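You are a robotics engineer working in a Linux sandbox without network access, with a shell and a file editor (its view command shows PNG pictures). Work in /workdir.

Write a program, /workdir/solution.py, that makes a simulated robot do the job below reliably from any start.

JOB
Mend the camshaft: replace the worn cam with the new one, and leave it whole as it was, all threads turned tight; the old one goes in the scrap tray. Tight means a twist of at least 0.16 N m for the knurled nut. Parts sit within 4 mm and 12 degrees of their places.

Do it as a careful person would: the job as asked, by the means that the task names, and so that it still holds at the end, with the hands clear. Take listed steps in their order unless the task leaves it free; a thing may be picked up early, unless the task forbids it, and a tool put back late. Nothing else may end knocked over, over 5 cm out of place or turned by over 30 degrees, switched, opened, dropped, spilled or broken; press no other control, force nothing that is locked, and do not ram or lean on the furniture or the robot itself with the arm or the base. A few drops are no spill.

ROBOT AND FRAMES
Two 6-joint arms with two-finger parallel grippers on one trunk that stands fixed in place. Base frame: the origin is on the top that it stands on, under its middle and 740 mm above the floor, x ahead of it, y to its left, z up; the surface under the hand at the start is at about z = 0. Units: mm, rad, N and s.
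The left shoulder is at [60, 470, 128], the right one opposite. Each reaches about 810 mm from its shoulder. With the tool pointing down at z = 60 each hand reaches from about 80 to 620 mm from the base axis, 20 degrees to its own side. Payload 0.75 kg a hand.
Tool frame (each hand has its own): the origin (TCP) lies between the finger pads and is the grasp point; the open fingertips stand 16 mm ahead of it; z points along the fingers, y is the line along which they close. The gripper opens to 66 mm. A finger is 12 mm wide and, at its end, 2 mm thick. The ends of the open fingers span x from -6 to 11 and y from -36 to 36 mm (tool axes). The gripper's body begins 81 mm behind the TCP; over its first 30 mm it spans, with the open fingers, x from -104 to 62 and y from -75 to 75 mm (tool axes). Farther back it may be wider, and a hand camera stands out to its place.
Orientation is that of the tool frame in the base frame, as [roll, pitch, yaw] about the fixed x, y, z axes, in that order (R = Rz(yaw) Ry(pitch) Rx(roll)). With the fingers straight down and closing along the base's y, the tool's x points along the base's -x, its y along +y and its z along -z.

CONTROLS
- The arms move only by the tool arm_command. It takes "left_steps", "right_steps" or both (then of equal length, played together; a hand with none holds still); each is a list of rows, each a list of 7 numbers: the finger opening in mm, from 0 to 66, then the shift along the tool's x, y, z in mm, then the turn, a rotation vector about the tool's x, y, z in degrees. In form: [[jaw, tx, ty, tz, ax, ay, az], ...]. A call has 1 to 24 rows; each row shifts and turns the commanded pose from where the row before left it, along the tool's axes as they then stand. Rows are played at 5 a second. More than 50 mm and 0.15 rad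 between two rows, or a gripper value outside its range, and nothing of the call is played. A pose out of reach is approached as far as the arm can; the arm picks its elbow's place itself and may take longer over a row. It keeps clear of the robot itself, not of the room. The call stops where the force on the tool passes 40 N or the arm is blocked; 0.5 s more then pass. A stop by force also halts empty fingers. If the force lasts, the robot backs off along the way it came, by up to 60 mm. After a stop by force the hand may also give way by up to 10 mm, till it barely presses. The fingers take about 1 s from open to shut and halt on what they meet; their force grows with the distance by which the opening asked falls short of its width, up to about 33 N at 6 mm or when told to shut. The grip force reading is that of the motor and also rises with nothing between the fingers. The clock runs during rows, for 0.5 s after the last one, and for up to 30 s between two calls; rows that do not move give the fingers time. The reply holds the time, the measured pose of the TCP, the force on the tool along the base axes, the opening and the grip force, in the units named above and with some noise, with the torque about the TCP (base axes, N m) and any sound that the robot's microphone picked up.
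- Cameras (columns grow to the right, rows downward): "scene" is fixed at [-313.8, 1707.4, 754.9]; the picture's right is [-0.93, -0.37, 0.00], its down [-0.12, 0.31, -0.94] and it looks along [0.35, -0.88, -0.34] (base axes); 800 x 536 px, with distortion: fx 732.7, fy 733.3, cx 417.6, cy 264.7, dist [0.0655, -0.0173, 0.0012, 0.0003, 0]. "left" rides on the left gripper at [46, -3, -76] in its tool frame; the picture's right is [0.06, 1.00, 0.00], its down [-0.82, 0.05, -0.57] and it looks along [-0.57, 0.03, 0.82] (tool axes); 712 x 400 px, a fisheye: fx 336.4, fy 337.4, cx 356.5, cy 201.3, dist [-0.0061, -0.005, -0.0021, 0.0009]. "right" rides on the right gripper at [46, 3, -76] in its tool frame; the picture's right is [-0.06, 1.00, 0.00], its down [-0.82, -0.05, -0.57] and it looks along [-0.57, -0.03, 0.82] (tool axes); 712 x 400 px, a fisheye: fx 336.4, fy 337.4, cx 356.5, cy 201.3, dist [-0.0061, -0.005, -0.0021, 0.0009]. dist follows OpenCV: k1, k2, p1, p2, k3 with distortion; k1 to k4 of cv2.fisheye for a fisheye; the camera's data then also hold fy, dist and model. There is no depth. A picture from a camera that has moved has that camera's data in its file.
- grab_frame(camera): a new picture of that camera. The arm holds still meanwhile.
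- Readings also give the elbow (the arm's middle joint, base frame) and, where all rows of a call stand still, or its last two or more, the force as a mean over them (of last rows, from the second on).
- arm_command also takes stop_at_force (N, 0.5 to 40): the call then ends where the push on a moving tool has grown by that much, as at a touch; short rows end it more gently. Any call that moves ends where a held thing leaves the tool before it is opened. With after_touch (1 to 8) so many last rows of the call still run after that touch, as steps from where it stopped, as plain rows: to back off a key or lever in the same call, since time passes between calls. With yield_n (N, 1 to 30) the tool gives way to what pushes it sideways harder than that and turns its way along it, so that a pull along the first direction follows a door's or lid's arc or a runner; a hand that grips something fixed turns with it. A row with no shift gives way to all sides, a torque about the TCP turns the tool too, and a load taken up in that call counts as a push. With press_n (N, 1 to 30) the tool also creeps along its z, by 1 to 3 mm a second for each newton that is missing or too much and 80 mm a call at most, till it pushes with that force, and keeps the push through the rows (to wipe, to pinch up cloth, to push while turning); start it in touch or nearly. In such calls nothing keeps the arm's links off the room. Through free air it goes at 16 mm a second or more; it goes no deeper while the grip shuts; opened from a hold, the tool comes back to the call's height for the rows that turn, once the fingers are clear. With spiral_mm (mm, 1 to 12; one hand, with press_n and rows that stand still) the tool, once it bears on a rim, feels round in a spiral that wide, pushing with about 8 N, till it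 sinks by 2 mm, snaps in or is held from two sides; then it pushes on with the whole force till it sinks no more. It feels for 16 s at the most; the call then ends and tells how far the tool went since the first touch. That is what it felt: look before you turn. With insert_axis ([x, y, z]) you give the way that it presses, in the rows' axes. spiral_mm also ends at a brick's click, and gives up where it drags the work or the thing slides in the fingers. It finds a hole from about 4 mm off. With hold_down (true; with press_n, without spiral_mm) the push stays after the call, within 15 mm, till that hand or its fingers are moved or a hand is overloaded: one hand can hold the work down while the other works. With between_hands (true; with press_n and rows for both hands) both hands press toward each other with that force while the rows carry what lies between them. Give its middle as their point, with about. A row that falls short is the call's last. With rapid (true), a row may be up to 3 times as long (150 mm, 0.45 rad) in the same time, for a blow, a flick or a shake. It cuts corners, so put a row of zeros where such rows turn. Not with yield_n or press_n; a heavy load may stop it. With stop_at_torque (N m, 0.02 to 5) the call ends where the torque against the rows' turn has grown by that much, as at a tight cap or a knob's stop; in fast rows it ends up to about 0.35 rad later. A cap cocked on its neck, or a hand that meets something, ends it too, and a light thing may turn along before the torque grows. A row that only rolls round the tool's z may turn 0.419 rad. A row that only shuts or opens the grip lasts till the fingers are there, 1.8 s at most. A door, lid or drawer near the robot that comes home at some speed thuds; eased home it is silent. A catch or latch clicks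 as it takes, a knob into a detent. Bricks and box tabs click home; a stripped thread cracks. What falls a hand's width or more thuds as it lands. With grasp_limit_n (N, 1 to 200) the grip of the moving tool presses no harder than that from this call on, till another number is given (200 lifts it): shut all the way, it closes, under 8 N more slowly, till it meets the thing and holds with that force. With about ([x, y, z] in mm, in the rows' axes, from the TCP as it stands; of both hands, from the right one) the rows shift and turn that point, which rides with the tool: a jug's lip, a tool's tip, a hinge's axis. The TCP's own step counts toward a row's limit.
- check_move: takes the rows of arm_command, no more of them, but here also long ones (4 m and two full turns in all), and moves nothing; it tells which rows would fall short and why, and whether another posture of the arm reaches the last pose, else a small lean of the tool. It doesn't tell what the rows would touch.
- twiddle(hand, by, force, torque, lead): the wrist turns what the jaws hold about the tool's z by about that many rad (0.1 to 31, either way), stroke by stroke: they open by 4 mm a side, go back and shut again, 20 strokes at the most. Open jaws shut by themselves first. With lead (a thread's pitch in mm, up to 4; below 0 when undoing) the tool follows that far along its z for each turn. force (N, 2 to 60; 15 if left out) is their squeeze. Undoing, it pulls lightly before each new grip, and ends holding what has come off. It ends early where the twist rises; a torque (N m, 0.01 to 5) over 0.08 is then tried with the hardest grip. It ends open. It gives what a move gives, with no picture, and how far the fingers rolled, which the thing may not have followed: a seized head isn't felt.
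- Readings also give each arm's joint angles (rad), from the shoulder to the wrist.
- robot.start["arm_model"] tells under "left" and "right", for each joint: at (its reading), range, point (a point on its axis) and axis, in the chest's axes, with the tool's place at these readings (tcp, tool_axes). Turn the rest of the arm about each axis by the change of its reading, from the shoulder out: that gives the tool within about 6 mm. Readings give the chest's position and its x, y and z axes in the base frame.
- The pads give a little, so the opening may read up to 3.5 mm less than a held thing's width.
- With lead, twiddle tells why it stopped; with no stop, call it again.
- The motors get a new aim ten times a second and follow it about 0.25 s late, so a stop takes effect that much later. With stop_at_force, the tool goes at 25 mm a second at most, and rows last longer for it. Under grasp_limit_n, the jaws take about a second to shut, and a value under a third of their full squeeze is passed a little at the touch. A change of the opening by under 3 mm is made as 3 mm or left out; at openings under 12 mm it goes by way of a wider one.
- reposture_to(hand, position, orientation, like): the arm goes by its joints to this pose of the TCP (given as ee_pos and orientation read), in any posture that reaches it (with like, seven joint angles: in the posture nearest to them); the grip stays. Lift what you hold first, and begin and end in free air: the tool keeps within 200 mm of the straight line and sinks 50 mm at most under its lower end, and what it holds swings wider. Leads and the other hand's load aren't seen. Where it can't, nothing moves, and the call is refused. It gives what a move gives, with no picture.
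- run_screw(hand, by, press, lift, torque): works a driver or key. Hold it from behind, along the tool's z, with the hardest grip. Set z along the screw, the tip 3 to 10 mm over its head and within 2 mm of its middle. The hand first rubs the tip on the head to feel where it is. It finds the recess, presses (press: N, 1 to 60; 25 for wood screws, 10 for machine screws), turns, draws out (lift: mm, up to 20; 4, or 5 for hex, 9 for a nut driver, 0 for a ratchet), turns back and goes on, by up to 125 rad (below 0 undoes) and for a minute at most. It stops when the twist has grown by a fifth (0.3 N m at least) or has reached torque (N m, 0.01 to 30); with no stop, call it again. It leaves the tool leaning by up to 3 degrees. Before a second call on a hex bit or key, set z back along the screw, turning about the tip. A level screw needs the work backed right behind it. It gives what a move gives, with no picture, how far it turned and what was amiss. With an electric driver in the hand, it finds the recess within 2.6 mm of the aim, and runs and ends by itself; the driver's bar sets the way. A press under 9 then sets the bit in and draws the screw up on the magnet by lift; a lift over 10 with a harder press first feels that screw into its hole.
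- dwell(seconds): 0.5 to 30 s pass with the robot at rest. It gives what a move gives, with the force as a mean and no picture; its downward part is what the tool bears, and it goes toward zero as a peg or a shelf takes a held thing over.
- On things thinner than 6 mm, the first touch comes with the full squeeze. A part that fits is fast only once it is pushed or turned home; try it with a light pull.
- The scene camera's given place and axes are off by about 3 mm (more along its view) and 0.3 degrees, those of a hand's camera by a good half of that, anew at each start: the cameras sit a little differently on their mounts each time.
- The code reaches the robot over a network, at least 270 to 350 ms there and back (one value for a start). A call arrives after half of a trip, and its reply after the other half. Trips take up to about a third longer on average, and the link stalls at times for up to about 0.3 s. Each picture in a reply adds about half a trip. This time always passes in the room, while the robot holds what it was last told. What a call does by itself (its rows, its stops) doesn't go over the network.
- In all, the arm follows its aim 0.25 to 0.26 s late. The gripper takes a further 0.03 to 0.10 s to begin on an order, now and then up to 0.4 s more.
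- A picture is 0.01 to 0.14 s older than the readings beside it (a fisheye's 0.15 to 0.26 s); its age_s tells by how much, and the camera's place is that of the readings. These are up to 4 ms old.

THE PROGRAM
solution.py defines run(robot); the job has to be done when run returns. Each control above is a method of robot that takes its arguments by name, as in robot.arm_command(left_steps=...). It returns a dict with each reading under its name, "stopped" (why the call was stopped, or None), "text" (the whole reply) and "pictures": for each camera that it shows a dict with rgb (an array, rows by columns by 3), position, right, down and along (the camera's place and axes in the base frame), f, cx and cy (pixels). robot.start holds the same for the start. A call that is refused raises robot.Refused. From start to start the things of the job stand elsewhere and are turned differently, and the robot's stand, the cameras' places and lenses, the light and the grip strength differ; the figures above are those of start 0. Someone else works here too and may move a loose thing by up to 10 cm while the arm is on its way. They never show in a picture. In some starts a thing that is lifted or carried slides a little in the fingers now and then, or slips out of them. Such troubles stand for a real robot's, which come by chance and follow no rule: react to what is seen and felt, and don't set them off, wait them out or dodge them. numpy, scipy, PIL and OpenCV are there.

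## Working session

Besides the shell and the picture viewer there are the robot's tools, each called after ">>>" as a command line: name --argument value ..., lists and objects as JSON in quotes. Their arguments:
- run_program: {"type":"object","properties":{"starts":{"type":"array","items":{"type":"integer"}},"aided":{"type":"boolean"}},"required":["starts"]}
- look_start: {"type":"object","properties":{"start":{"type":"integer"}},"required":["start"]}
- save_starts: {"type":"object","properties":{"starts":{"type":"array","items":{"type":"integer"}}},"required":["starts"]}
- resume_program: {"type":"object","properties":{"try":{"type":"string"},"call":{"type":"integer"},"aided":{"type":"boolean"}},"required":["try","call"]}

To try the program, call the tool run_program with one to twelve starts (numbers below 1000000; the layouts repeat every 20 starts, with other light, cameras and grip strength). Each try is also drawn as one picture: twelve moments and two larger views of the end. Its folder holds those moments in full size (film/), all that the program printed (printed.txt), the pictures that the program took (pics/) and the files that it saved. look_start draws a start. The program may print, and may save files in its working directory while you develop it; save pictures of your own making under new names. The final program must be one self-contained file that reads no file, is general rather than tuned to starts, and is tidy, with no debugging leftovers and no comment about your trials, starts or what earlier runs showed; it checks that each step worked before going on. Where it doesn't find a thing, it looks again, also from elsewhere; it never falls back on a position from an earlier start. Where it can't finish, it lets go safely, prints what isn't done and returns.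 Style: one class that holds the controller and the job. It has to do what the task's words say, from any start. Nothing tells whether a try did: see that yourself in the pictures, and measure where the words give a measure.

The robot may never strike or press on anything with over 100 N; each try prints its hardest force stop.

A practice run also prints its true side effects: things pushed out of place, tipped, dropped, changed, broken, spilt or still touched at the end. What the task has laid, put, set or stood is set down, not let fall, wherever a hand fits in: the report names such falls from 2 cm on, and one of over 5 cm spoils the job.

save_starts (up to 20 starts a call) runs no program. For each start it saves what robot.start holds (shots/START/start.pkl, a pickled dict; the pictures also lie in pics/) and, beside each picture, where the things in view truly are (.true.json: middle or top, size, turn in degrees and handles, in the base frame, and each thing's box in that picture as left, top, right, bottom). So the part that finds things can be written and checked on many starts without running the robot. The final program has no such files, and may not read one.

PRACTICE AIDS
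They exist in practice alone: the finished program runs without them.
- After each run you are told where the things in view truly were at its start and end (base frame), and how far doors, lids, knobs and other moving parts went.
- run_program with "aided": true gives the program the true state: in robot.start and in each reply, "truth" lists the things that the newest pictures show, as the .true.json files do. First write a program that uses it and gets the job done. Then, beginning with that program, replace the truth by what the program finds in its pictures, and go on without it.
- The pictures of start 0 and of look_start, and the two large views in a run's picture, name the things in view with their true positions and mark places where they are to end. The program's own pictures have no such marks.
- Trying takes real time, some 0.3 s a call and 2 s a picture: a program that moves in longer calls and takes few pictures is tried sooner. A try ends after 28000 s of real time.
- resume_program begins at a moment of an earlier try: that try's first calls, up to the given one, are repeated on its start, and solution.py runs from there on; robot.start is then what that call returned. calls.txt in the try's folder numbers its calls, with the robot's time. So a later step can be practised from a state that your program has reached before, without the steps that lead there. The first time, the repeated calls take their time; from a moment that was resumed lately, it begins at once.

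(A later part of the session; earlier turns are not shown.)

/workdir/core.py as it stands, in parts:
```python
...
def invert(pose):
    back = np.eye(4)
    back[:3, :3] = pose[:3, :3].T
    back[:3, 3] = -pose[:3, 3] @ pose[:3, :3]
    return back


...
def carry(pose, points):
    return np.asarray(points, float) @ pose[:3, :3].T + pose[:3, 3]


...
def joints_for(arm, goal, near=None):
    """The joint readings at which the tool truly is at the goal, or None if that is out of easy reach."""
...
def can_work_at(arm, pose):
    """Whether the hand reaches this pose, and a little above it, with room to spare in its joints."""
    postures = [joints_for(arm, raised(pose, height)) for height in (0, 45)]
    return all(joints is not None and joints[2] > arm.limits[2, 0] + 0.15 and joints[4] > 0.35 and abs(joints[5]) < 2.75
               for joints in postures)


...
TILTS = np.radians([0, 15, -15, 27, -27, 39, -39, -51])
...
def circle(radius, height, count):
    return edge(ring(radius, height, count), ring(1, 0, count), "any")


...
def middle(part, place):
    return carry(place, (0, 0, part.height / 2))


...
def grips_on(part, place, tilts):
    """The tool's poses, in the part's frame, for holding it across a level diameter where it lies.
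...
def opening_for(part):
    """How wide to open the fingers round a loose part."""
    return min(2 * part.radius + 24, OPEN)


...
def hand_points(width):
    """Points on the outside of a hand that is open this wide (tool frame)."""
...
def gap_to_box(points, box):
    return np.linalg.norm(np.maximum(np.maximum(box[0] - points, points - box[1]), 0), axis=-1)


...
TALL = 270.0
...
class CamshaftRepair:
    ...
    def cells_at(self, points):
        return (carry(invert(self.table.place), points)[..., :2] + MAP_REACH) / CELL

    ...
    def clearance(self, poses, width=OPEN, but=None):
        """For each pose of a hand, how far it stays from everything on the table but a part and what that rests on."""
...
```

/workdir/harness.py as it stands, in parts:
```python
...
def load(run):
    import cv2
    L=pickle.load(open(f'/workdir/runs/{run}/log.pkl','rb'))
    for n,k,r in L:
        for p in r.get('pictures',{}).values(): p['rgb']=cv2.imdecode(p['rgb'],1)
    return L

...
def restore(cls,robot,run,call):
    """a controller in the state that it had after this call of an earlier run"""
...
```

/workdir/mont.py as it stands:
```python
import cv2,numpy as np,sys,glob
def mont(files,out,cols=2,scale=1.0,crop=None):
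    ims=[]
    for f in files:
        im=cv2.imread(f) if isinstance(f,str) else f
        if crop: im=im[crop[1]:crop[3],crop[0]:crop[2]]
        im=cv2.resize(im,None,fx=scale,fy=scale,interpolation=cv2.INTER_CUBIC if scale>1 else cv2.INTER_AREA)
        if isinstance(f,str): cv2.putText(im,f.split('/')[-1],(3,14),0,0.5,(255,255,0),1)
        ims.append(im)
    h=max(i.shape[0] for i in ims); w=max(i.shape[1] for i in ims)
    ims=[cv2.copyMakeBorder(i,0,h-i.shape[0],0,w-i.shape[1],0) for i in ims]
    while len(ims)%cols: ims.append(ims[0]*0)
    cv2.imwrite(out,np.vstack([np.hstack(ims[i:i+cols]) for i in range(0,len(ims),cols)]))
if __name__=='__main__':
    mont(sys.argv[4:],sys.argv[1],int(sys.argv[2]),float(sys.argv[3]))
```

```bash
cd /workdir && cat > t9.py <<'E'
from dbg import *
from harness import load,restore
def why(run,call,get):
    L=load(run)
    class R: start=L[0][2]
    j=restore(CamshaftRepair,R,run,call); part=get(j); print(run,call,middle(part,part.place),'post',j.post.place[:2,3])
    G=grips_on(part,part.place,TILTS); P=part.place@G
    pts=hand_points(opening_for(part))@P[:,:3,:3].transpose(0,2,1)+P[:,None,:3,3]
    room=np.hypot(ndimage.map_coordinates(j.table.room,np.moveaxis(j.cells_at(pts),-1,0),order=1),np.maximum(pts[...,2]-TALL,0)).min(1)
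    g={'room':room}
    for t in (j.housing,j.post):
        for i,b in enumerate(t.boxes): g[t.kind+str(i)]=gap_to_box(carry(invert(t.place),pts),b).min(1)
    c=j.clearance(P,opening_for(part),part)
    ok=np.array([[can_work_at(a,p) for a in (j.left,j.right)] for p in P]); reach=np.array([[joints_for(a,p) is not None for a in (j.left,j.right)] for p in P])
    for i in np.argsort(-c-20*ok.any(1))[:5]:
        print('  tilt %3.0f yaw %4.0f gap %.1f'%(np.degrees(np.arcsin(P[i,2,0])),np.degrees(np.arctan2(-P[i,1,0],-P[i,0,0])),c[i]),ok[i],reach[i],{k:round(float(v[i])) for k,v in g.items() if v[i]<8})
    return j
if __name__=='__main__':
    why('033_start35',200,lambda j:j.upper_parts[0])
    why('033_start33',198,lambda j:j.upper_parts[1])
    why('033_start35',334,lambda j:j.nut)
    why('033_start38',321,lambda j:j.nut)
    j=why('033_start38',471,lambda j:j.upper_parts[0])
    ims=[]
    for run in ('033_start33','033_start35','033_start38','033_start45'):
        S=pickle.load(open(f'runs/{run}/states.pkl','rb')); t=S[max(S)]['table']
        im=np.dstack([(t.bare>0)*160,(t.bare>0)*160,(t.room==0)*200]).astype(np.uint8)[::-1,::-1].copy(); cv2.circle(im,(120,120),2,(255,255,255)); ims.append(cv2.resize(im,None,fx=1.5,fy=1.5,interpolation=0))
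    mont(ims,'v/maps.png',4)
E
python3 t9.py
```

```text
033_start35 200 [-10.42 108.71   4.1 ] post [-287.69  -89.75]
  tilt  27 yaw   54 gap 1.2 [ True False] [ True False] {'room': 5, 'unit0': 1}
  tilt -39 yaw -126 gap 0.3 [ True False] [ True False] {'room': 0, 'unit0': 4}
  tilt   0 yaw   -6 gap 0.0 [ True False] [ True False] {'unit0': 0, 'unit1': 0, 'unit2': 8, 'unit3': 6, 'unit4': 4}
  tilt   0 yaw   24 gap 0.0 [ True False] [ True False] {'unit0': 0, 'unit1': 0, 'unit4': 0}
  tilt   0 yaw  174 gap 0.0 [ True False] [ True False] {'unit0': 0, 'unit1': 0, 'unit4': 3}
033_start33 198 [ 95.21 100.09   1.05] post [-340.95  -39.75]
  tilt   0 yaw    2 gap 0.0 [ True False] [ True False] {'room': 0, 'unit0': 3, 'unit1': 0, 'unit2': 6, 'unit3': 1, 'unit4': 0}
  tilt   0 yaw   32 gap 0.0 [ True False] [ True False] {'room': 0, 'unit2': 0, 'unit3': 0}
  tilt   0 yaw   62 gap 0.0 [ True False] [ True False] {'room': 0}
  tilt   0 yaw   92 gap 0.0 [ True False] [ True False] {'room': 0, 'unit0': 5, 'unit4': 0}
  tilt   0 yaw -148 gap 0.0 [ True False] [ True False] {'room': 0, 'unit2': 0, 'unit3': 2, 'unit4': 0}
033_start35 334 [-241.99  -61.25    3.87] post [-287.69  -89.75]
  tilt  27 yaw   30 gap 0.2 [ True  True] [ True  True] {'post0': 4, 'post1': 0}
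  tilt   0 yaw    0 gap 0.0 [ True  True] [ True  True] {'post0': 0, 'post1': 0, 'post2': 0, 'post3': 0}
  tilt   0 yaw   60 gap 0.0 [ True  True] [ True  True] {'post0': 0, 'post1': 0, 'post2': 0, 'post3': 0}
  tilt   0 yaw   30 gap 0.0 [ True  True] [ True  True] {'post0': 7, 'post1': 0, 'post2': 0, 'post3': 2}
  tilt   0 yaw  120 gap 0.0 [ True  True] [ True  True] {'post0': 0, 'post1': 0, 'post2': 0, 'post3': 0}
033_start38 321 [-119.46  -56.87    4.77] post [-191.11  -93.17]
  tilt   0 yaw  179 gap 0.0 [ True  True] [ True  True] {'post1': 0, 'post2': 0, 'post3': 0}
  tilt  -0 yaw -151 gap 0.0 [ True  True] [ True  True] {'post1': 0, 'post2': 0, 'post3': 0}
  tilt  -0 yaw -121 gap 0.0 [ True  True] [ True  True] {'unit1': 6, 'post0': 4, 'post1': 0, 'post2': 0, 'post3': 0}
  tilt   0 yaw  -91 gap 0.0 [ True False] [ True False] {'unit1': 0, 'post0': 0, 'post1': 0, 'post2': 0}
  tilt   0 yaw  -61 gap 0.0 [ True  True] [ True  True] {'unit1': 0, 'post0': 0, 'post1': 0, 'post2': 0}
033_start38 471 [-91.99 -34.25   7.8 ] post [-191.11  -93.17]
  tilt  -0 yaw  131 gap 0.0 [ True  True] [ True  True] {'unit0': 0, 'unit1': 0, 'unit4': 0, 'post0': 5, 'post1': 3}
  tilt  -0 yaw  161 gap 0.0 [ True  True] [ True  True] {'unit1': 0, 'unit4': 0, 'post1': 0, 'post2': 0, 'post3': 7}
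  tilt  -0 yaw  101 gap 0.0 [False  True] [False  True] {'unit0': 0, 'unit1': 0, 'unit4': 0, 'post0': 5, 'post1': 1}
  tilt   0 yaw  -49 gap 0.0 [ True  True] [ True  True] {'unit0': 0, 'unit1': 0, 'unit4': 0, 'post0': 4, 'post1': 2}
  tilt  -0 yaw  -79 gap 0.0 [ True False] [ True  True] {'unit0': 0, 'unit1': 0, 'unit4': 0, 'post0': 5, 'post1': 1}
```

View /workdir/v/maps.png

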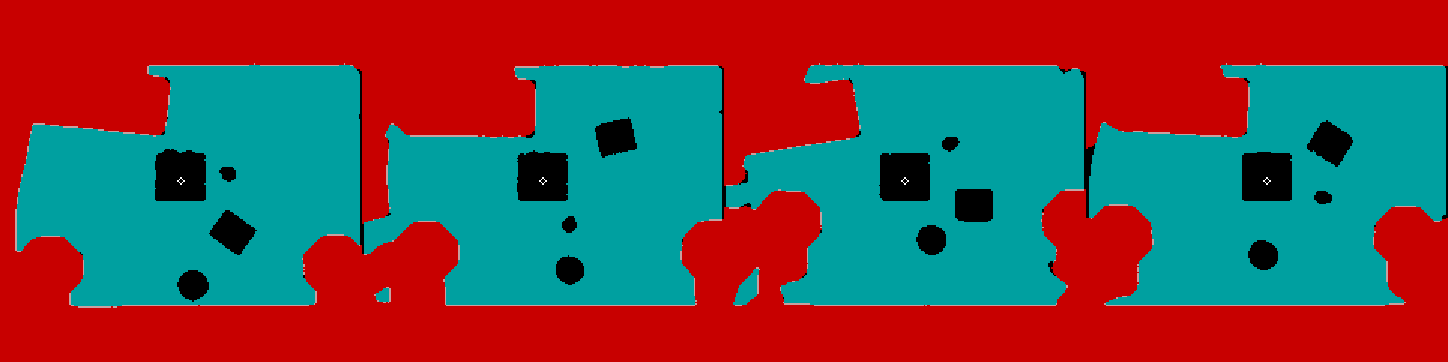

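```bash
cd /workdir && ls && wc -l p[0-9]_*.py && cat p1_geom.py p2_arms.py
```

```text
build.py
core.py
crops.py
dbg.py
dev.py
drops.py
ed.py
falls.py
fr.pkl
fr.py
harness.py
lay.py
layouts.pkl
mont.py
nut2.py
nutlog.py
old
p1_geom.py
p2_arms.py
p3_vision.py
p4_shapes.py
p5_ctrl.py
p6_see.py
p7_hand.py
p8_shaft.py
p9_job.py
pics
rep.py
runs
shots
solution.py
start0
t.py
t2.py
t3.py
t4.py
t5.py
t6.py
t7.py
t8.py
t9.py
tr.py
trace.py
v
  104 p1_geom.py
  138 p2_arms.py
  235 p3_vision.py
  325 p4_shapes.py
  210 p5_ctrl.py
  184 p6_see.py
  180 p7_hand.py
  145 p8_shaft.py
   97 p9_job.py
 1618 total
import itertools
from types import SimpleNamespace as Record

import cv2
import numpy as np
from scipy import ndimage
from scipy.spatial.transform import Rotation

OPEN = 66.0
TIP = 16.0
# The middle of the pads lies this far along the tool's x.
PAD_MIDDLE = 2.5
OVERTURNED = np.diag([-1.0, 1, -1, 1])


# ---------------------------------------------------------------- geometry

def rigid(shift=(0, 0, 0), turn=(0, 0, 0)):
    """The 4x4 pose with this shift and rotation vector."""
    pose = np.eye(4)
    pose[:3, :3] = cv2.Rodrigues(np.array(turn, float))[0]
    pose[:3, 3] = shift
    return pose


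def framed(origin, axes):
    """The 4x4 pose with this origin and these three axes."""
    return rigid(origin, Rotation.from_matrix(np.transpose(axes)).as_rotvec())


def upright(x, y, z=0.0, yaw=0.0):
    return rigid((x, y, z), (0, 0, yaw))


def invert(pose):
    back = np.eye(4)
    back[:3, :3] = pose[:3, :3].T
    back[:3, 3] = -pose[:3, 3] @ pose[:3, :3]
    return back


def between(first, second):
    """The shift and rotation vector that lead from one pose to another, in the axes of the first."""
    step = invert(first) @ second
    return np.r_[step[:3, 3], Rotation.from_matrix(step[:3, :3]).as_rotvec()]


def stepped(pose, step):
    return pose @ rigid(step[:3], step[3:])


def carry(pose, points):
    return np.asarray(points, float) @ pose[:3, :3].T + pose[:3, 3]


def raised(pose, height):
    return rigid((0, 0, height)) @ pose


def levelled(pose):
    return upright(*pose[:3, 3], heading(pose))


def wrap(angle):
    return (angle + np.pi) % (2 * np.pi) - np.pi


def heading(pose):
    return np.arctan2(pose[1, 0], pose[0, 0])


def pointing_down(point, yaw):
    """The tool at this point, fingers straight down, its camera looking toward the given direction."""
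    return upright(*point, yaw) @ OVERTURNED


def forward(arm, joints, jacobian=False):
    """The tool's pose, by the arm's own model, at these joint angles."""
    pose, lines = np.eye(4), []
    for axis, point, angle in zip(arm.axes, arm.points, joints - arm.rest):
        lines.append((pose[:3, :3] @ axis, carry(pose, point)))
        step = rigid(turn=axis * angle)
        step[:3, 3] = point - step[:3, :3] @ point
        pose = pose @ step
    pose = pose @ arm.tool
    if not jacobian:
        return pose
    axes, points = np.array(lines).transpose(1, 0, 2)
    return pose, np.c_[np.cross(axes, pose[:3, 3] - points), axes].T


def inverse(arm, goal, joints):
    """The joint angles near the given ones that put the tool at the goal, or None."""
    joints = np.array(joints, float)
    for _ in range(40):
        pose, jacobian = forward(arm, joints, True)
        miss = (between(pose, goal).reshape(2, 3) @ pose[:3, :3].T).ravel()
        if np.abs(miss[:3]).max() < 0.01 and np.abs(miss[3:]).max() < 1e-4:
            return joints
        step = np.linalg.lstsq(jacobian, miss, rcond=None)[0]
        joints += step * min(1.0, 0.4 / np.abs(step).max())
    return None


# ---------------------------------------------------------------- the arms

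# How far each joint trails its command: by friction, by weight, and over how short a way back the friction turns round.
FRICTION = np.array([2.5, 11.0, 8.0, 2.0, 3.6, 3.8]) * 1e-3
SAG = np.array([0.0, -14.0, -7.5, 0.0, 0.0, 0.0]) * 1e-3
REVERSAL = np.array([2.0, 6.0, 6.0, 4.0, 6.0, 5.0]) * 1e-3
# What is unknown about an arm: its joint zeros, its camera's mount, its foot, and where it sees the housing.
ZEROS, MOUNT, FOOT, HOUSING = slice(0, 6), slice(6, 12), slice(12, 15), slice(15, 18)
SPREAD = np.r_[[0.015] * 3, [0.04] * 3, [1.5] * 3, [0.004] * 3, [3.0] * 3, 15, 15, 0.15]
# What those errors leave unexplained in a sighting.
PLAY = np.diag([0.25] * 3 + [0.002] * 3) ** 2


def base_pose(arm, errors=None):
    """The robot's base in the housing's frame, which is the frame of all true poses."""
    errors = arm.errors if errors is None else errors
    x, y, yaw = errors[HOUSING]
    return invert(upright(x, y, 0, yaw)) @ rigid(errors[FOOT])


def tool_pose(arm, joints, errors=None):
    """Where the tool truly is at these joint readings."""
    errors = arm.errors if errors is None else errors
    return base_pose(arm, errors) @ forward(arm, joints + errors[ZEROS])


def mount_pose(arm, errors):
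    return stepped(arm.mount, errors[MOUNT])


def camera_pose(arm, joints, errors=None):
    errors = arm.errors if errors is None else errors
    return tool_pose(arm, joints, errors) @ mount_pose(arm, errors)


def outward(arm, points):
    """The level way from the arm's shoulder to a point, or to each of several."""
    return np.asarray(points)[..., :2] - carry(base_pose(arm), arm.shoulder)[:2]


def bearing(arm, point):
    return np.arctan2(*outward(arm, point)[::-1])


def joints_for(arm, goal, near=None):
    """The joint readings at which the tool truly is at the goal, or None if that is out of easy reach."""
    goal = invert(base_pose(arm)) @ goal
    if near is None:
        out = goal[:2, 3] - arm.shoulder[:2]
        near = np.array([np.arctan2(out[1], out[0]) * arm.axes[0, 2], 0.2, 1.4, 0, np.pi - 1.6, 0])
        near[5] = between(forward(arm, near), goal)[5] * arm.axes[5] @ arm.tool[:3, 2]
    joints = inverse(arm, goal, near)
    if joints is None:
        return None
    joints -= arm.errors[ZEROS]
    return joints if ((joints > arm.limits[:, 0]) & (joints < arm.limits[:, 1])).all() else None


def reaching(arm, goal, most_lean=0.6):
    """Joint readings for the tool at the goal, leaning outward no more than it has to; None if it can't."""
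    across = bearing(arm, goal[:3, 3]) - np.pi / 2
    for lean in np.arange(0, most_lean + 0.01, 0.05):
        leaning = rigid(turn=(lean * np.cos(across), lean * np.sin(across), 0)) @ goal
        leaning[:3, 3] = goal[:3, 3]
        joints = joints_for(arm, leaning)
        if joints is not None and joints[2] > arm.limits[2, 0] + 0.1:
            return joints
    return None


def can_work_at(arm, pose):
    """Whether the hand reaches this pose, and a little above it, with room to spare in its joints."""
    postures = [joints_for(arm, raised(pose, height)) for height in (0, 45)]
    return all(joints is not None and joints[2] > arm.limits[2, 0] + 0.15 and joints[4] > 0.35 and abs(joints[5]) < 2.75
               for joints in postures)


def wrist_turn(arm, poses):
    """For each pose of the tool, how far its camera looks away from straight ahead of the shoulder."""
    out = outward(arm, poses[:, :3, 3])
    return abs(wrap(np.arctan2(-poses[:, 1, 0], -poses[:, 0, 0]) - np.arctan2(out[:, 1], out[:, 0])))


def burden(arm, joints):
    """The share of its usual sag and friction that each joint has in this posture."""
    return np.array([1, np.linalg.norm(forward(arm, joints)[:2, 3] - arm.shoulder[:2]) / 400, 1, 1, 1, 1])


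def eased(rows):
    """Shares of a way, one a row, that start and end gently and otherwise keep the pace of so many rows."""
    weights = np.r_[0.5, np.ones(max(int(np.ceil(rows - 1.3)), 0)), 0.55, 0.25]
    return np.cumsum(weights) / weights.sum()


def assume_housing(arm, x, y, yaw):
    """Start the arm's estimate of where the housing stands in the base frame."""
    arm.prior[HOUSING] = arm.errors[HOUSING] = x, y, yaw


def loosen(arm, share):
    """Allow for the housing having moved since it was last seen, by this share of the first doubt about its place."""
    leeway = np.zeros(len(SPREAD))
    leeway[HOUSING] = share * SPREAD[HOUSING]
    arm.covariance = arm.covariance + np.diag(leeway ** 2)
    arm.prior, arm.prior_covariance, arm.sightings = arm.errors.copy(), arm.covariance, []


def foresee(arm, joints):
    """Where the arm's camera should see the housing at these joint readings (with none: its own tool).

    Gives that pose and how it moves with each of the arm's errors.
    """
    pose, *nudged = [invert(mount_pose(arm, errors) if joints is None else camera_pose(arm, joints, errors))
                     for errors in (arm.errors, *(arm.errors + np.diag(SPREAD * 1e-4)))]
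    return pose, np.transpose([between(pose, other) for other in nudged]) / (SPREAD * 1e-4)


def expect(arm, joints=None):
    """The foreseen pose and its covariance."""
    pose, slopes = foresee(arm, joints)
    return pose, slopes @ arm.covariance @ slopes.T + PLAY


def calibrate(arm, fit, joints=None):
    """Take in one more sighting and estimate the arm's errors anew from all of them."""
    doubt = np.linalg.inv(fit.knowledge + np.linalg.inv(PLAY) * 1e-6) + PLAY
    arm.sightings = arm.sightings + [(joints, fit.pose, np.linalg.inv(doubt))]
    for turn in range(3):
        knowledge = np.linalg.inv(arm.prior_covariance)
        pull = knowledge @ (arm.prior - arm.errors)
        for joints, seen, weight in arm.sightings:
            pose, slopes = foresee(arm, joints)
            miss = between(pose, seen)
            trust = 1 / (1 + miss @ weight @ miss / 16) if turn else 1.0
            knowledge += trust * slopes.T @ weight @ slopes
            pull += trust * slopes.T @ weight @ miss
        arm.covariance = np.linalg.inv(knowledge)
        arm.errors = arm.errors + arm.covariance @ pull
```

```bash
cd /workdir && cat p3_vision.py
```

```text
# ---------------------------------------------------------------- pictures

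BLUR = 0.3
# How far edges are sought, in pixels, round by round.
SHARP, SOFT = (7, 4, 3, 2), (14, 10, 7, 6)


def ramp(value, none, full):
    return np.clip((value - none) / (full - none), 0, 1)


def table_colour(rgb):
    """The commonest tan of a picture: all other colours are judged against it, whatever the light."""
    pixels = cv2.blur(rgb, (5, 5))[::4, ::4].reshape(-1, 3)
    pixels = pixels[(pixels[:, 1] > 60) & (pixels.max(1) < 250)]
    tints = np.log((pixels[:, ::2] + 4) / (pixels[:, 1:2] + 4))
    counts, reds, blues = np.histogram2d(*tints.T, (40, 35), ((-0.1, 0.3), (-0.43, -0.08)))
    warm_enough = reds[:-1, None] - blues[None, :-1] > 0.1
    peak = np.unravel_index(np.argmax(ndimage.gaussian_filter(counts, 1.5) * warm_enough), counts.shape)
    tan = np.linalg.norm(tints - [reds[peak[0]], blues[peak[1]]], axis=1) < 0.05
    return np.median(pixels[tan], axis=0) if tan.any() else np.array([150.0, 142, 117])


def shades_of(tone):
    """For each colour that matters, how much each pixel looks like it (0 to 1)."""
    r, g, b = cv2.split(cv2.GaussianBlur(tone, (0, 0), 0.8))
    red, warm, light = np.log(r / g), np.log(r / b), (r + g + b) / 3
    tan = ramp(abs(red), 0.12, 0.06) * ramp(warm, -0.17, -0.07) * ramp(warm, 0.28, 0.14)
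    plain = ramp(warm, -0.07, -0.17) * ramp(warm, -0.75, -0.55) * ramp(abs(red + 0.08), 0.3, 0.18)
    dark = ramp(light, 0.55, 0.35) * ramp(abs(red), 0.5, 0.3) * ramp(warm, 0.5, 0.25)
    return dict(
        table=tan * ramp(light, 0.3, 0.45), grey=plain * ramp(light, 0.35, 0.55), white=plain * ramp(light, 0.95, 1.35),
        dark=dark, steel=np.maximum(plain, dark), light=3 * np.log(np.minimum(np.minimum(r, g), b)),
        red=ramp(red, 0.25, 0.5) * ramp(np.log(g / b), 0.4, 0.2), green=ramp(red, -0.25, -0.5) * ramp(np.log(g / b), -0.2, -0.05),
        golden=ramp(np.log(g / b), 0.12, 0.4) * ramp(red, -0.25, -0.1))


def project(view, points):
    """Pixels of points that are given in the camera's frame."""
    off = np.hypot(points[..., 0], points[..., 1]) + 1e-9
    angle = np.minimum(np.arctan2(off, points[..., 2]), 1.5)
    bent = angle * np.polyval([*view.dist[::-1], 1], angle * angle)
    return points[..., :2] * (bent / off)[..., None] * view.focus + view.centre


def sample(image, pixels, outside=0):
    grid = pixels.reshape(-1, pixels.shape[-2], 2).astype(np.float32)
    values = [cv2.remap(image, grid[first:first + 30000], None, cv2.INTER_LINEAR, borderValue=(outside,) * 4)
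              for first in range(0, len(grid), 30000)]
    return np.concatenate(values).reshape(pixels.shape[:-1] + image.shape[2:])


def cover(view, corners, margin=3):
    """Mark what a convex body, given by its corners in the camera's frame, hides."""
    mask = np.zeros(view.clear.shape, np.uint8)
    for low, high in zip(*[np.linspace(*corners, 7)[first:first + 6] for first in (0, 1)]):
        pixels = project(view, np.vstack([low, high, (low + np.roll(low, 1, 0)) / 2, (high + np.roll(high, 1, 0)) / 2]))
        cv2.fillConvexPoly(mask, cv2.convexHull(pixels.round().astype(np.int32)), 1)
    view.clear[cv2.dilate(mask, np.ones((2 * margin + 1,) * 2)) > 0] = 0


def unmasked(view):
    return Record(**{**vars(view), "clear": np.ones_like(view.clear)})


def make_view(picture, tool, width):
    """A picture made ready for the searches. `tool` is the tool's pose in the camera's frame."""
    rgb = picture["rgb"].astype(np.float32)
    tone = ((rgb + 8) / (table_colour(rgb) + 8)).astype(np.float32)
    view = Record(tone=tone, shades=shades_of(tone), focus=np.array([picture["f"], picture["fy"]]),
                  centre=np.array([picture["cx"], picture["cy"]]), dist=np.array(picture["dist"]))
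    rows, columns = np.indices(rgb.shape[:2])
    view.clear = (np.hypot(columns - view.centre[0], rows - view.centre[1]) < 1.03 * view.focus[0]).astype(np.float32)
    for side in (-1, 1):
        cover(view, carry(tool, (FINGER + [0, width / 2, 0]) * [1, side, 1]))
    return view


def support(view, patches, pose, trials):
    """How well the picture bears out a thing's coloured patches, for trial steps away from a pose (camera frame)."""
    turns = pose[:3, :3] @ Rotation.from_rotvec(trials[:, 3:]).as_matrix()
    shifts = carry(pose, trials[:, :3])
    total = np.zeros(len(trials))
    for points, shade, weight in patches:
        if len(points):
            pixels = project(view, points @ turns.transpose(0, 2, 1) + shifts[:, None])
            likeness = 0.3 + (view.shades[shade] - 0.3) * view.clear
            total += weight * sample(likeness, pixels, 0.3).mean(1)
    return total / sum(max(weight, 0) for _, _, weight in patches)


def shifts(extent, spacing, turns=(0.0,)):
    """Trial steps over a level square, each with these turns about the upright."""
    line = np.arange(-extent, extent + 0.01, spacing)
    x, y, turn = (values.ravel() for values in np.meshgrid(line, line, turns))
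    return np.c_[x, y, np.zeros((len(x), 3)), turn]


def guesses(view, world, thing, middle, extent, count=5):
    """The likeliest poses of a thing that stands level within `extent` of a pose, with their scores, the best first.

    `world` is the frame of that pose as seen from the camera.
    """
    round_patches, turned_patches = thing.patches(None)
    spacing = thing.radius / 6
    trials, found = shifts(extent, spacing), []
    scores = support(view, round_patches, world @ middle, trials) - 3e-4 * np.hypot(*trials[:, :2].T)
    for _ in range(count):
        step = trials[np.argmax(scores)]
        scores[np.hypot(*(trials - step)[:, :2].T) < thing.radius] = -np.inf
        place, near = stepped(middle, step), shifts(spacing, spacing / 2, thing.turns)
        fits = support(view, round_patches + turned_patches, world @ place, near)
        found.append((fits.max(), stepped(place, near[np.argmax(fits)])))
    return found


def home_in(view, patches, pose, spread):
    """The step from a pose at which the patches fit best, by rounds of trials drawn from its covariance."""
    draw, mean, scatter = np.random.default_rng(0), np.zeros(6), spread
    stiffness = np.linalg.inv(spread)
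    for _ in range(7):
        trials = draw.multivariate_normal(mean, scatter, 400, method="eigh")
        score = support(view, patches, pose, trials) - 0.004 * ((trials @ stiffness) * trials).sum(1)
        best = trials[np.argsort(-score)[:40]]
        mean, scatter = best.mean(0), 1.3 * np.cov(best.T) + 0.002 * spread
    return mean


def edge_offsets(view, pixels, normals, shade, reach):
    """How far along its outward normal each edge point is seen (nan: not at all).

    The shade is the one inside the edge; "any" takes every change of colour, and None means a thin dark line.
    """
    along = np.arange(-reach - 4, reach + 4.1, 0.5)
    lines = pixels[:, None] + normals[:, None] * along[:, None]
    beside = normals[:, None, ::-1] * [1, -1]
    tone = np.mean([sample(view.tone, lines + side * beside) for side in (-1, 0, 1)], axis=0)
    likeness = sample(view.shades.get(shade, view.shades["light"]), lines)
    inner, outer = np.roll(likeness, 5, 1), np.roll(likeness, -5, 1)
    if shade:
        slope = np.linalg.norm(ndimage.gaussian_filter1d(tone, 1.5, axis=1, order=1), axis=2)
        strength = slope if shade == "any" else slope * ramp(inner - outer, 0.1, 0.35)
    else:
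        dip = ndimage.gaussian_filter1d(tone.mean(2), 1.5, axis=1, order=2)
        strength = 2 * dip * ramp(np.minimum(inner, outer) - likeness, 0.05, 0.2)
    peak = np.argmax((strength * (1 - 0.5 * (along / (reach + 4)) ** 2))[:, 8:-8], axis=1) + 8
    rows = np.arange(len(peak))
    before, top, after = (strength[rows, peak + shift] for shift in (-1, 0, 1))
    offset = along[peak] + 0.25 * (before - after) / np.minimum(before - 2 * top + after, -1e-6)
    found = (top > 0.012) & (top >= np.maximum(before, after)) & (sample(view.clear, lines)[rows, peak] > 0.99)
    return np.where(found, offset, np.nan)


def fit_edges(view, outline, pose, spread, step=None, reaches=SHARP):
    """Fit a thing's edges to the picture.

    `outline(eye)` lists the edges that show from a place in the thing's frame. `pose` (camera frame) and its covariance
    `spread` tell what is known before. Blur shifts each kind of edge a little, and that is fitted along with the pose.
    """
    step = np.zeros(6) if step is None else step.copy()
    nudges = np.diag([0.1] * 3 + [1e-3] * 3)
    for reach in reaches:
        now = stepped(pose, step)
        edges = outline(invert(now)[:3, 3])
        slopes, offsets = [np.zeros((0, 6 + len(edges)))], [np.zeros(0)]
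        for (points, tangents, outward, shade), kind in zip(edges, np.eye(len(edges))):
            if not len(points):
                continue
            pixels = project(view, carry(now, points))
            normals = (project(view, carry(now, points + 0.1 * tangents)) - pixels)[:, ::-1] * [1, -1]
            normals *= np.sign(((project(view, carry(now, points + 0.1 * outward)) - pixels) * normals).sum(1))[:, None]
            normals /= np.linalg.norm(normals, axis=1)[:, None] + 1e-12
            shown = (sample(view.clear, pixels + 3 * normals) > 0.99) & (sample(view.clear, pixels - 3 * normals) > 0.99)
            moves = [((project(view, carry(stepped(pose, step + nudge), points)) - pixels) * normals).sum(1) / nudge.sum()
                     for nudge in nudges]
            slopes.append(np.c_[np.transpose(moves), np.tile(kind * bool(shade), (len(points), 1))][shown])
            offsets.append(edge_offsets(view, pixels, normals, shade, reach)[shown])
        slopes, offsets = np.vstack(slopes), np.concatenate(offsets)
        sought, found = len(offsets), np.isfinite(offsets)
        slopes, offsets, change = slopes[found], offsets[found], np.zeros(slopes.shape[1])
        stiffness = np.eye(len(change)) / BLUR ** 2
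        stiffness[:6, :6] = np.linalg.inv(spread)
        for scale in np.geomspace(reach, reach / 5, 8):
            weights = 1 / (1 + ((offsets - slopes @ change) / scale) ** 2) ** 2 / 0.6 ** 2
            knowledge = slopes.T @ (slopes * weights[:, None])
            change = np.linalg.solve(knowledge + stiffness, slopes.T @ (weights * offsets) - stiffness[:, :6] @ step)
        step += change[:6]
    knowledge = knowledge[:6, :6] - knowledge[:6, 6:] @ np.linalg.solve((knowledge + stiffness)[6:, 6:], knowledge[6:, :6])
    good = int((abs(offsets - slopes @ change) < 0.4 * reaches[-1]).sum())
    return Record(pose=stepped(pose, step), step=step, knowledge=knowledge, good=good, sought=sought, share=good / max(sought, 1))


def fit_thing(view, thing, pose, spread, starts=()):
    """Fit a thing near a pose (camera frame): by its colours if the pose is rough, then by its edges.

    `starts` are further steps from which to try the edges.
    """
    rough = np.sqrt(np.trace(spread[:3, :3])) > 2
    step = home_in(view, sum(thing.patches(invert(pose)[:3, 3]), []), pose, spread) if rough else np.zeros(6)
    fits = [fit_edges(view, thing.outline, pose, spread, start, thing.reaches) for start in (step, *starts)]
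    fit = max(fits, key=lambda fit: fit.good)
    fit.sure = fit.share > 0.6 and fit.good > thing.least_edges
    return fit


def spread_about(pose, sizes):
    """The covariance, in a pose's own axes, of errors of these sizes along and about the axes of its frame."""
    axes = np.kron(np.eye(2), pose[:3, :3])
    return axes.T @ np.diag(sizes) ** 2 @ axes


def bands(part, eye):
    """Patches just inside and just outside the outline that a part has from this eye."""
    points, tangents, outward = map(np.vstack, zip(*[edge[:3] for edge in part.any_outline(eye) if edge[3] == part.kind]))
    aside = np.cross(tangents, eye - points)
    aside *= (2 * np.sign((aside * outward).sum(1)) / np.linalg.norm(aside, axis=1))[:, None]
    return [(points - aside, part.kind, 1), (points + aside, part.kind, -1)]


def fit_lie(views, worlds, part, lie, spot):
    """Fit a part that lies in a certain way near a spot to several views. `worlds` are the spot's frame in each camera."""
    best, steps = (-np.inf, None), shifts(14, 2)
    for yaw in np.radians(np.arange(0, 360, 10) if part.lobed or abs(lie[2, 2]) < 0.9 else [0]):
        place = upright(*spot, yaw) @ lie
        trials = steps @ np.kron(np.eye(2), place[:3, :3])
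        scores = sum(support(view, bands(part, invert(world @ place)[:3, 3]), world @ place, trials)
                     for view, world in zip(views, worlds))
        best = max(best, (scores.max(), stepped(place, trials[np.argmax(scores)])), key=lambda pair: pair[0])
    place = best[1]
    spread = spread_about(place, [2.5, 2.5, 3, 0.04, 0.04, 0.12])
    fits = [fit_edges(view, part.any_outline, world @ place, spread) for view, world in zip(views, worlds)]
    good, sought = sum(fit.good for fit in fits), sum(fit.sought for fit in fits)
    return Record(place=settled(lie, stepped(place, np.mean([fit.step for fit in fits], axis=0))), lie=lie, colour=best[0] / len(views),
                  score=good - 1.25 * (sought - good), good=good, share=good / max(sought, 1),
                  sure=good > 0.55 * sought and good > 40 * len(views) and best[0] > 0.45 * len(views))
```

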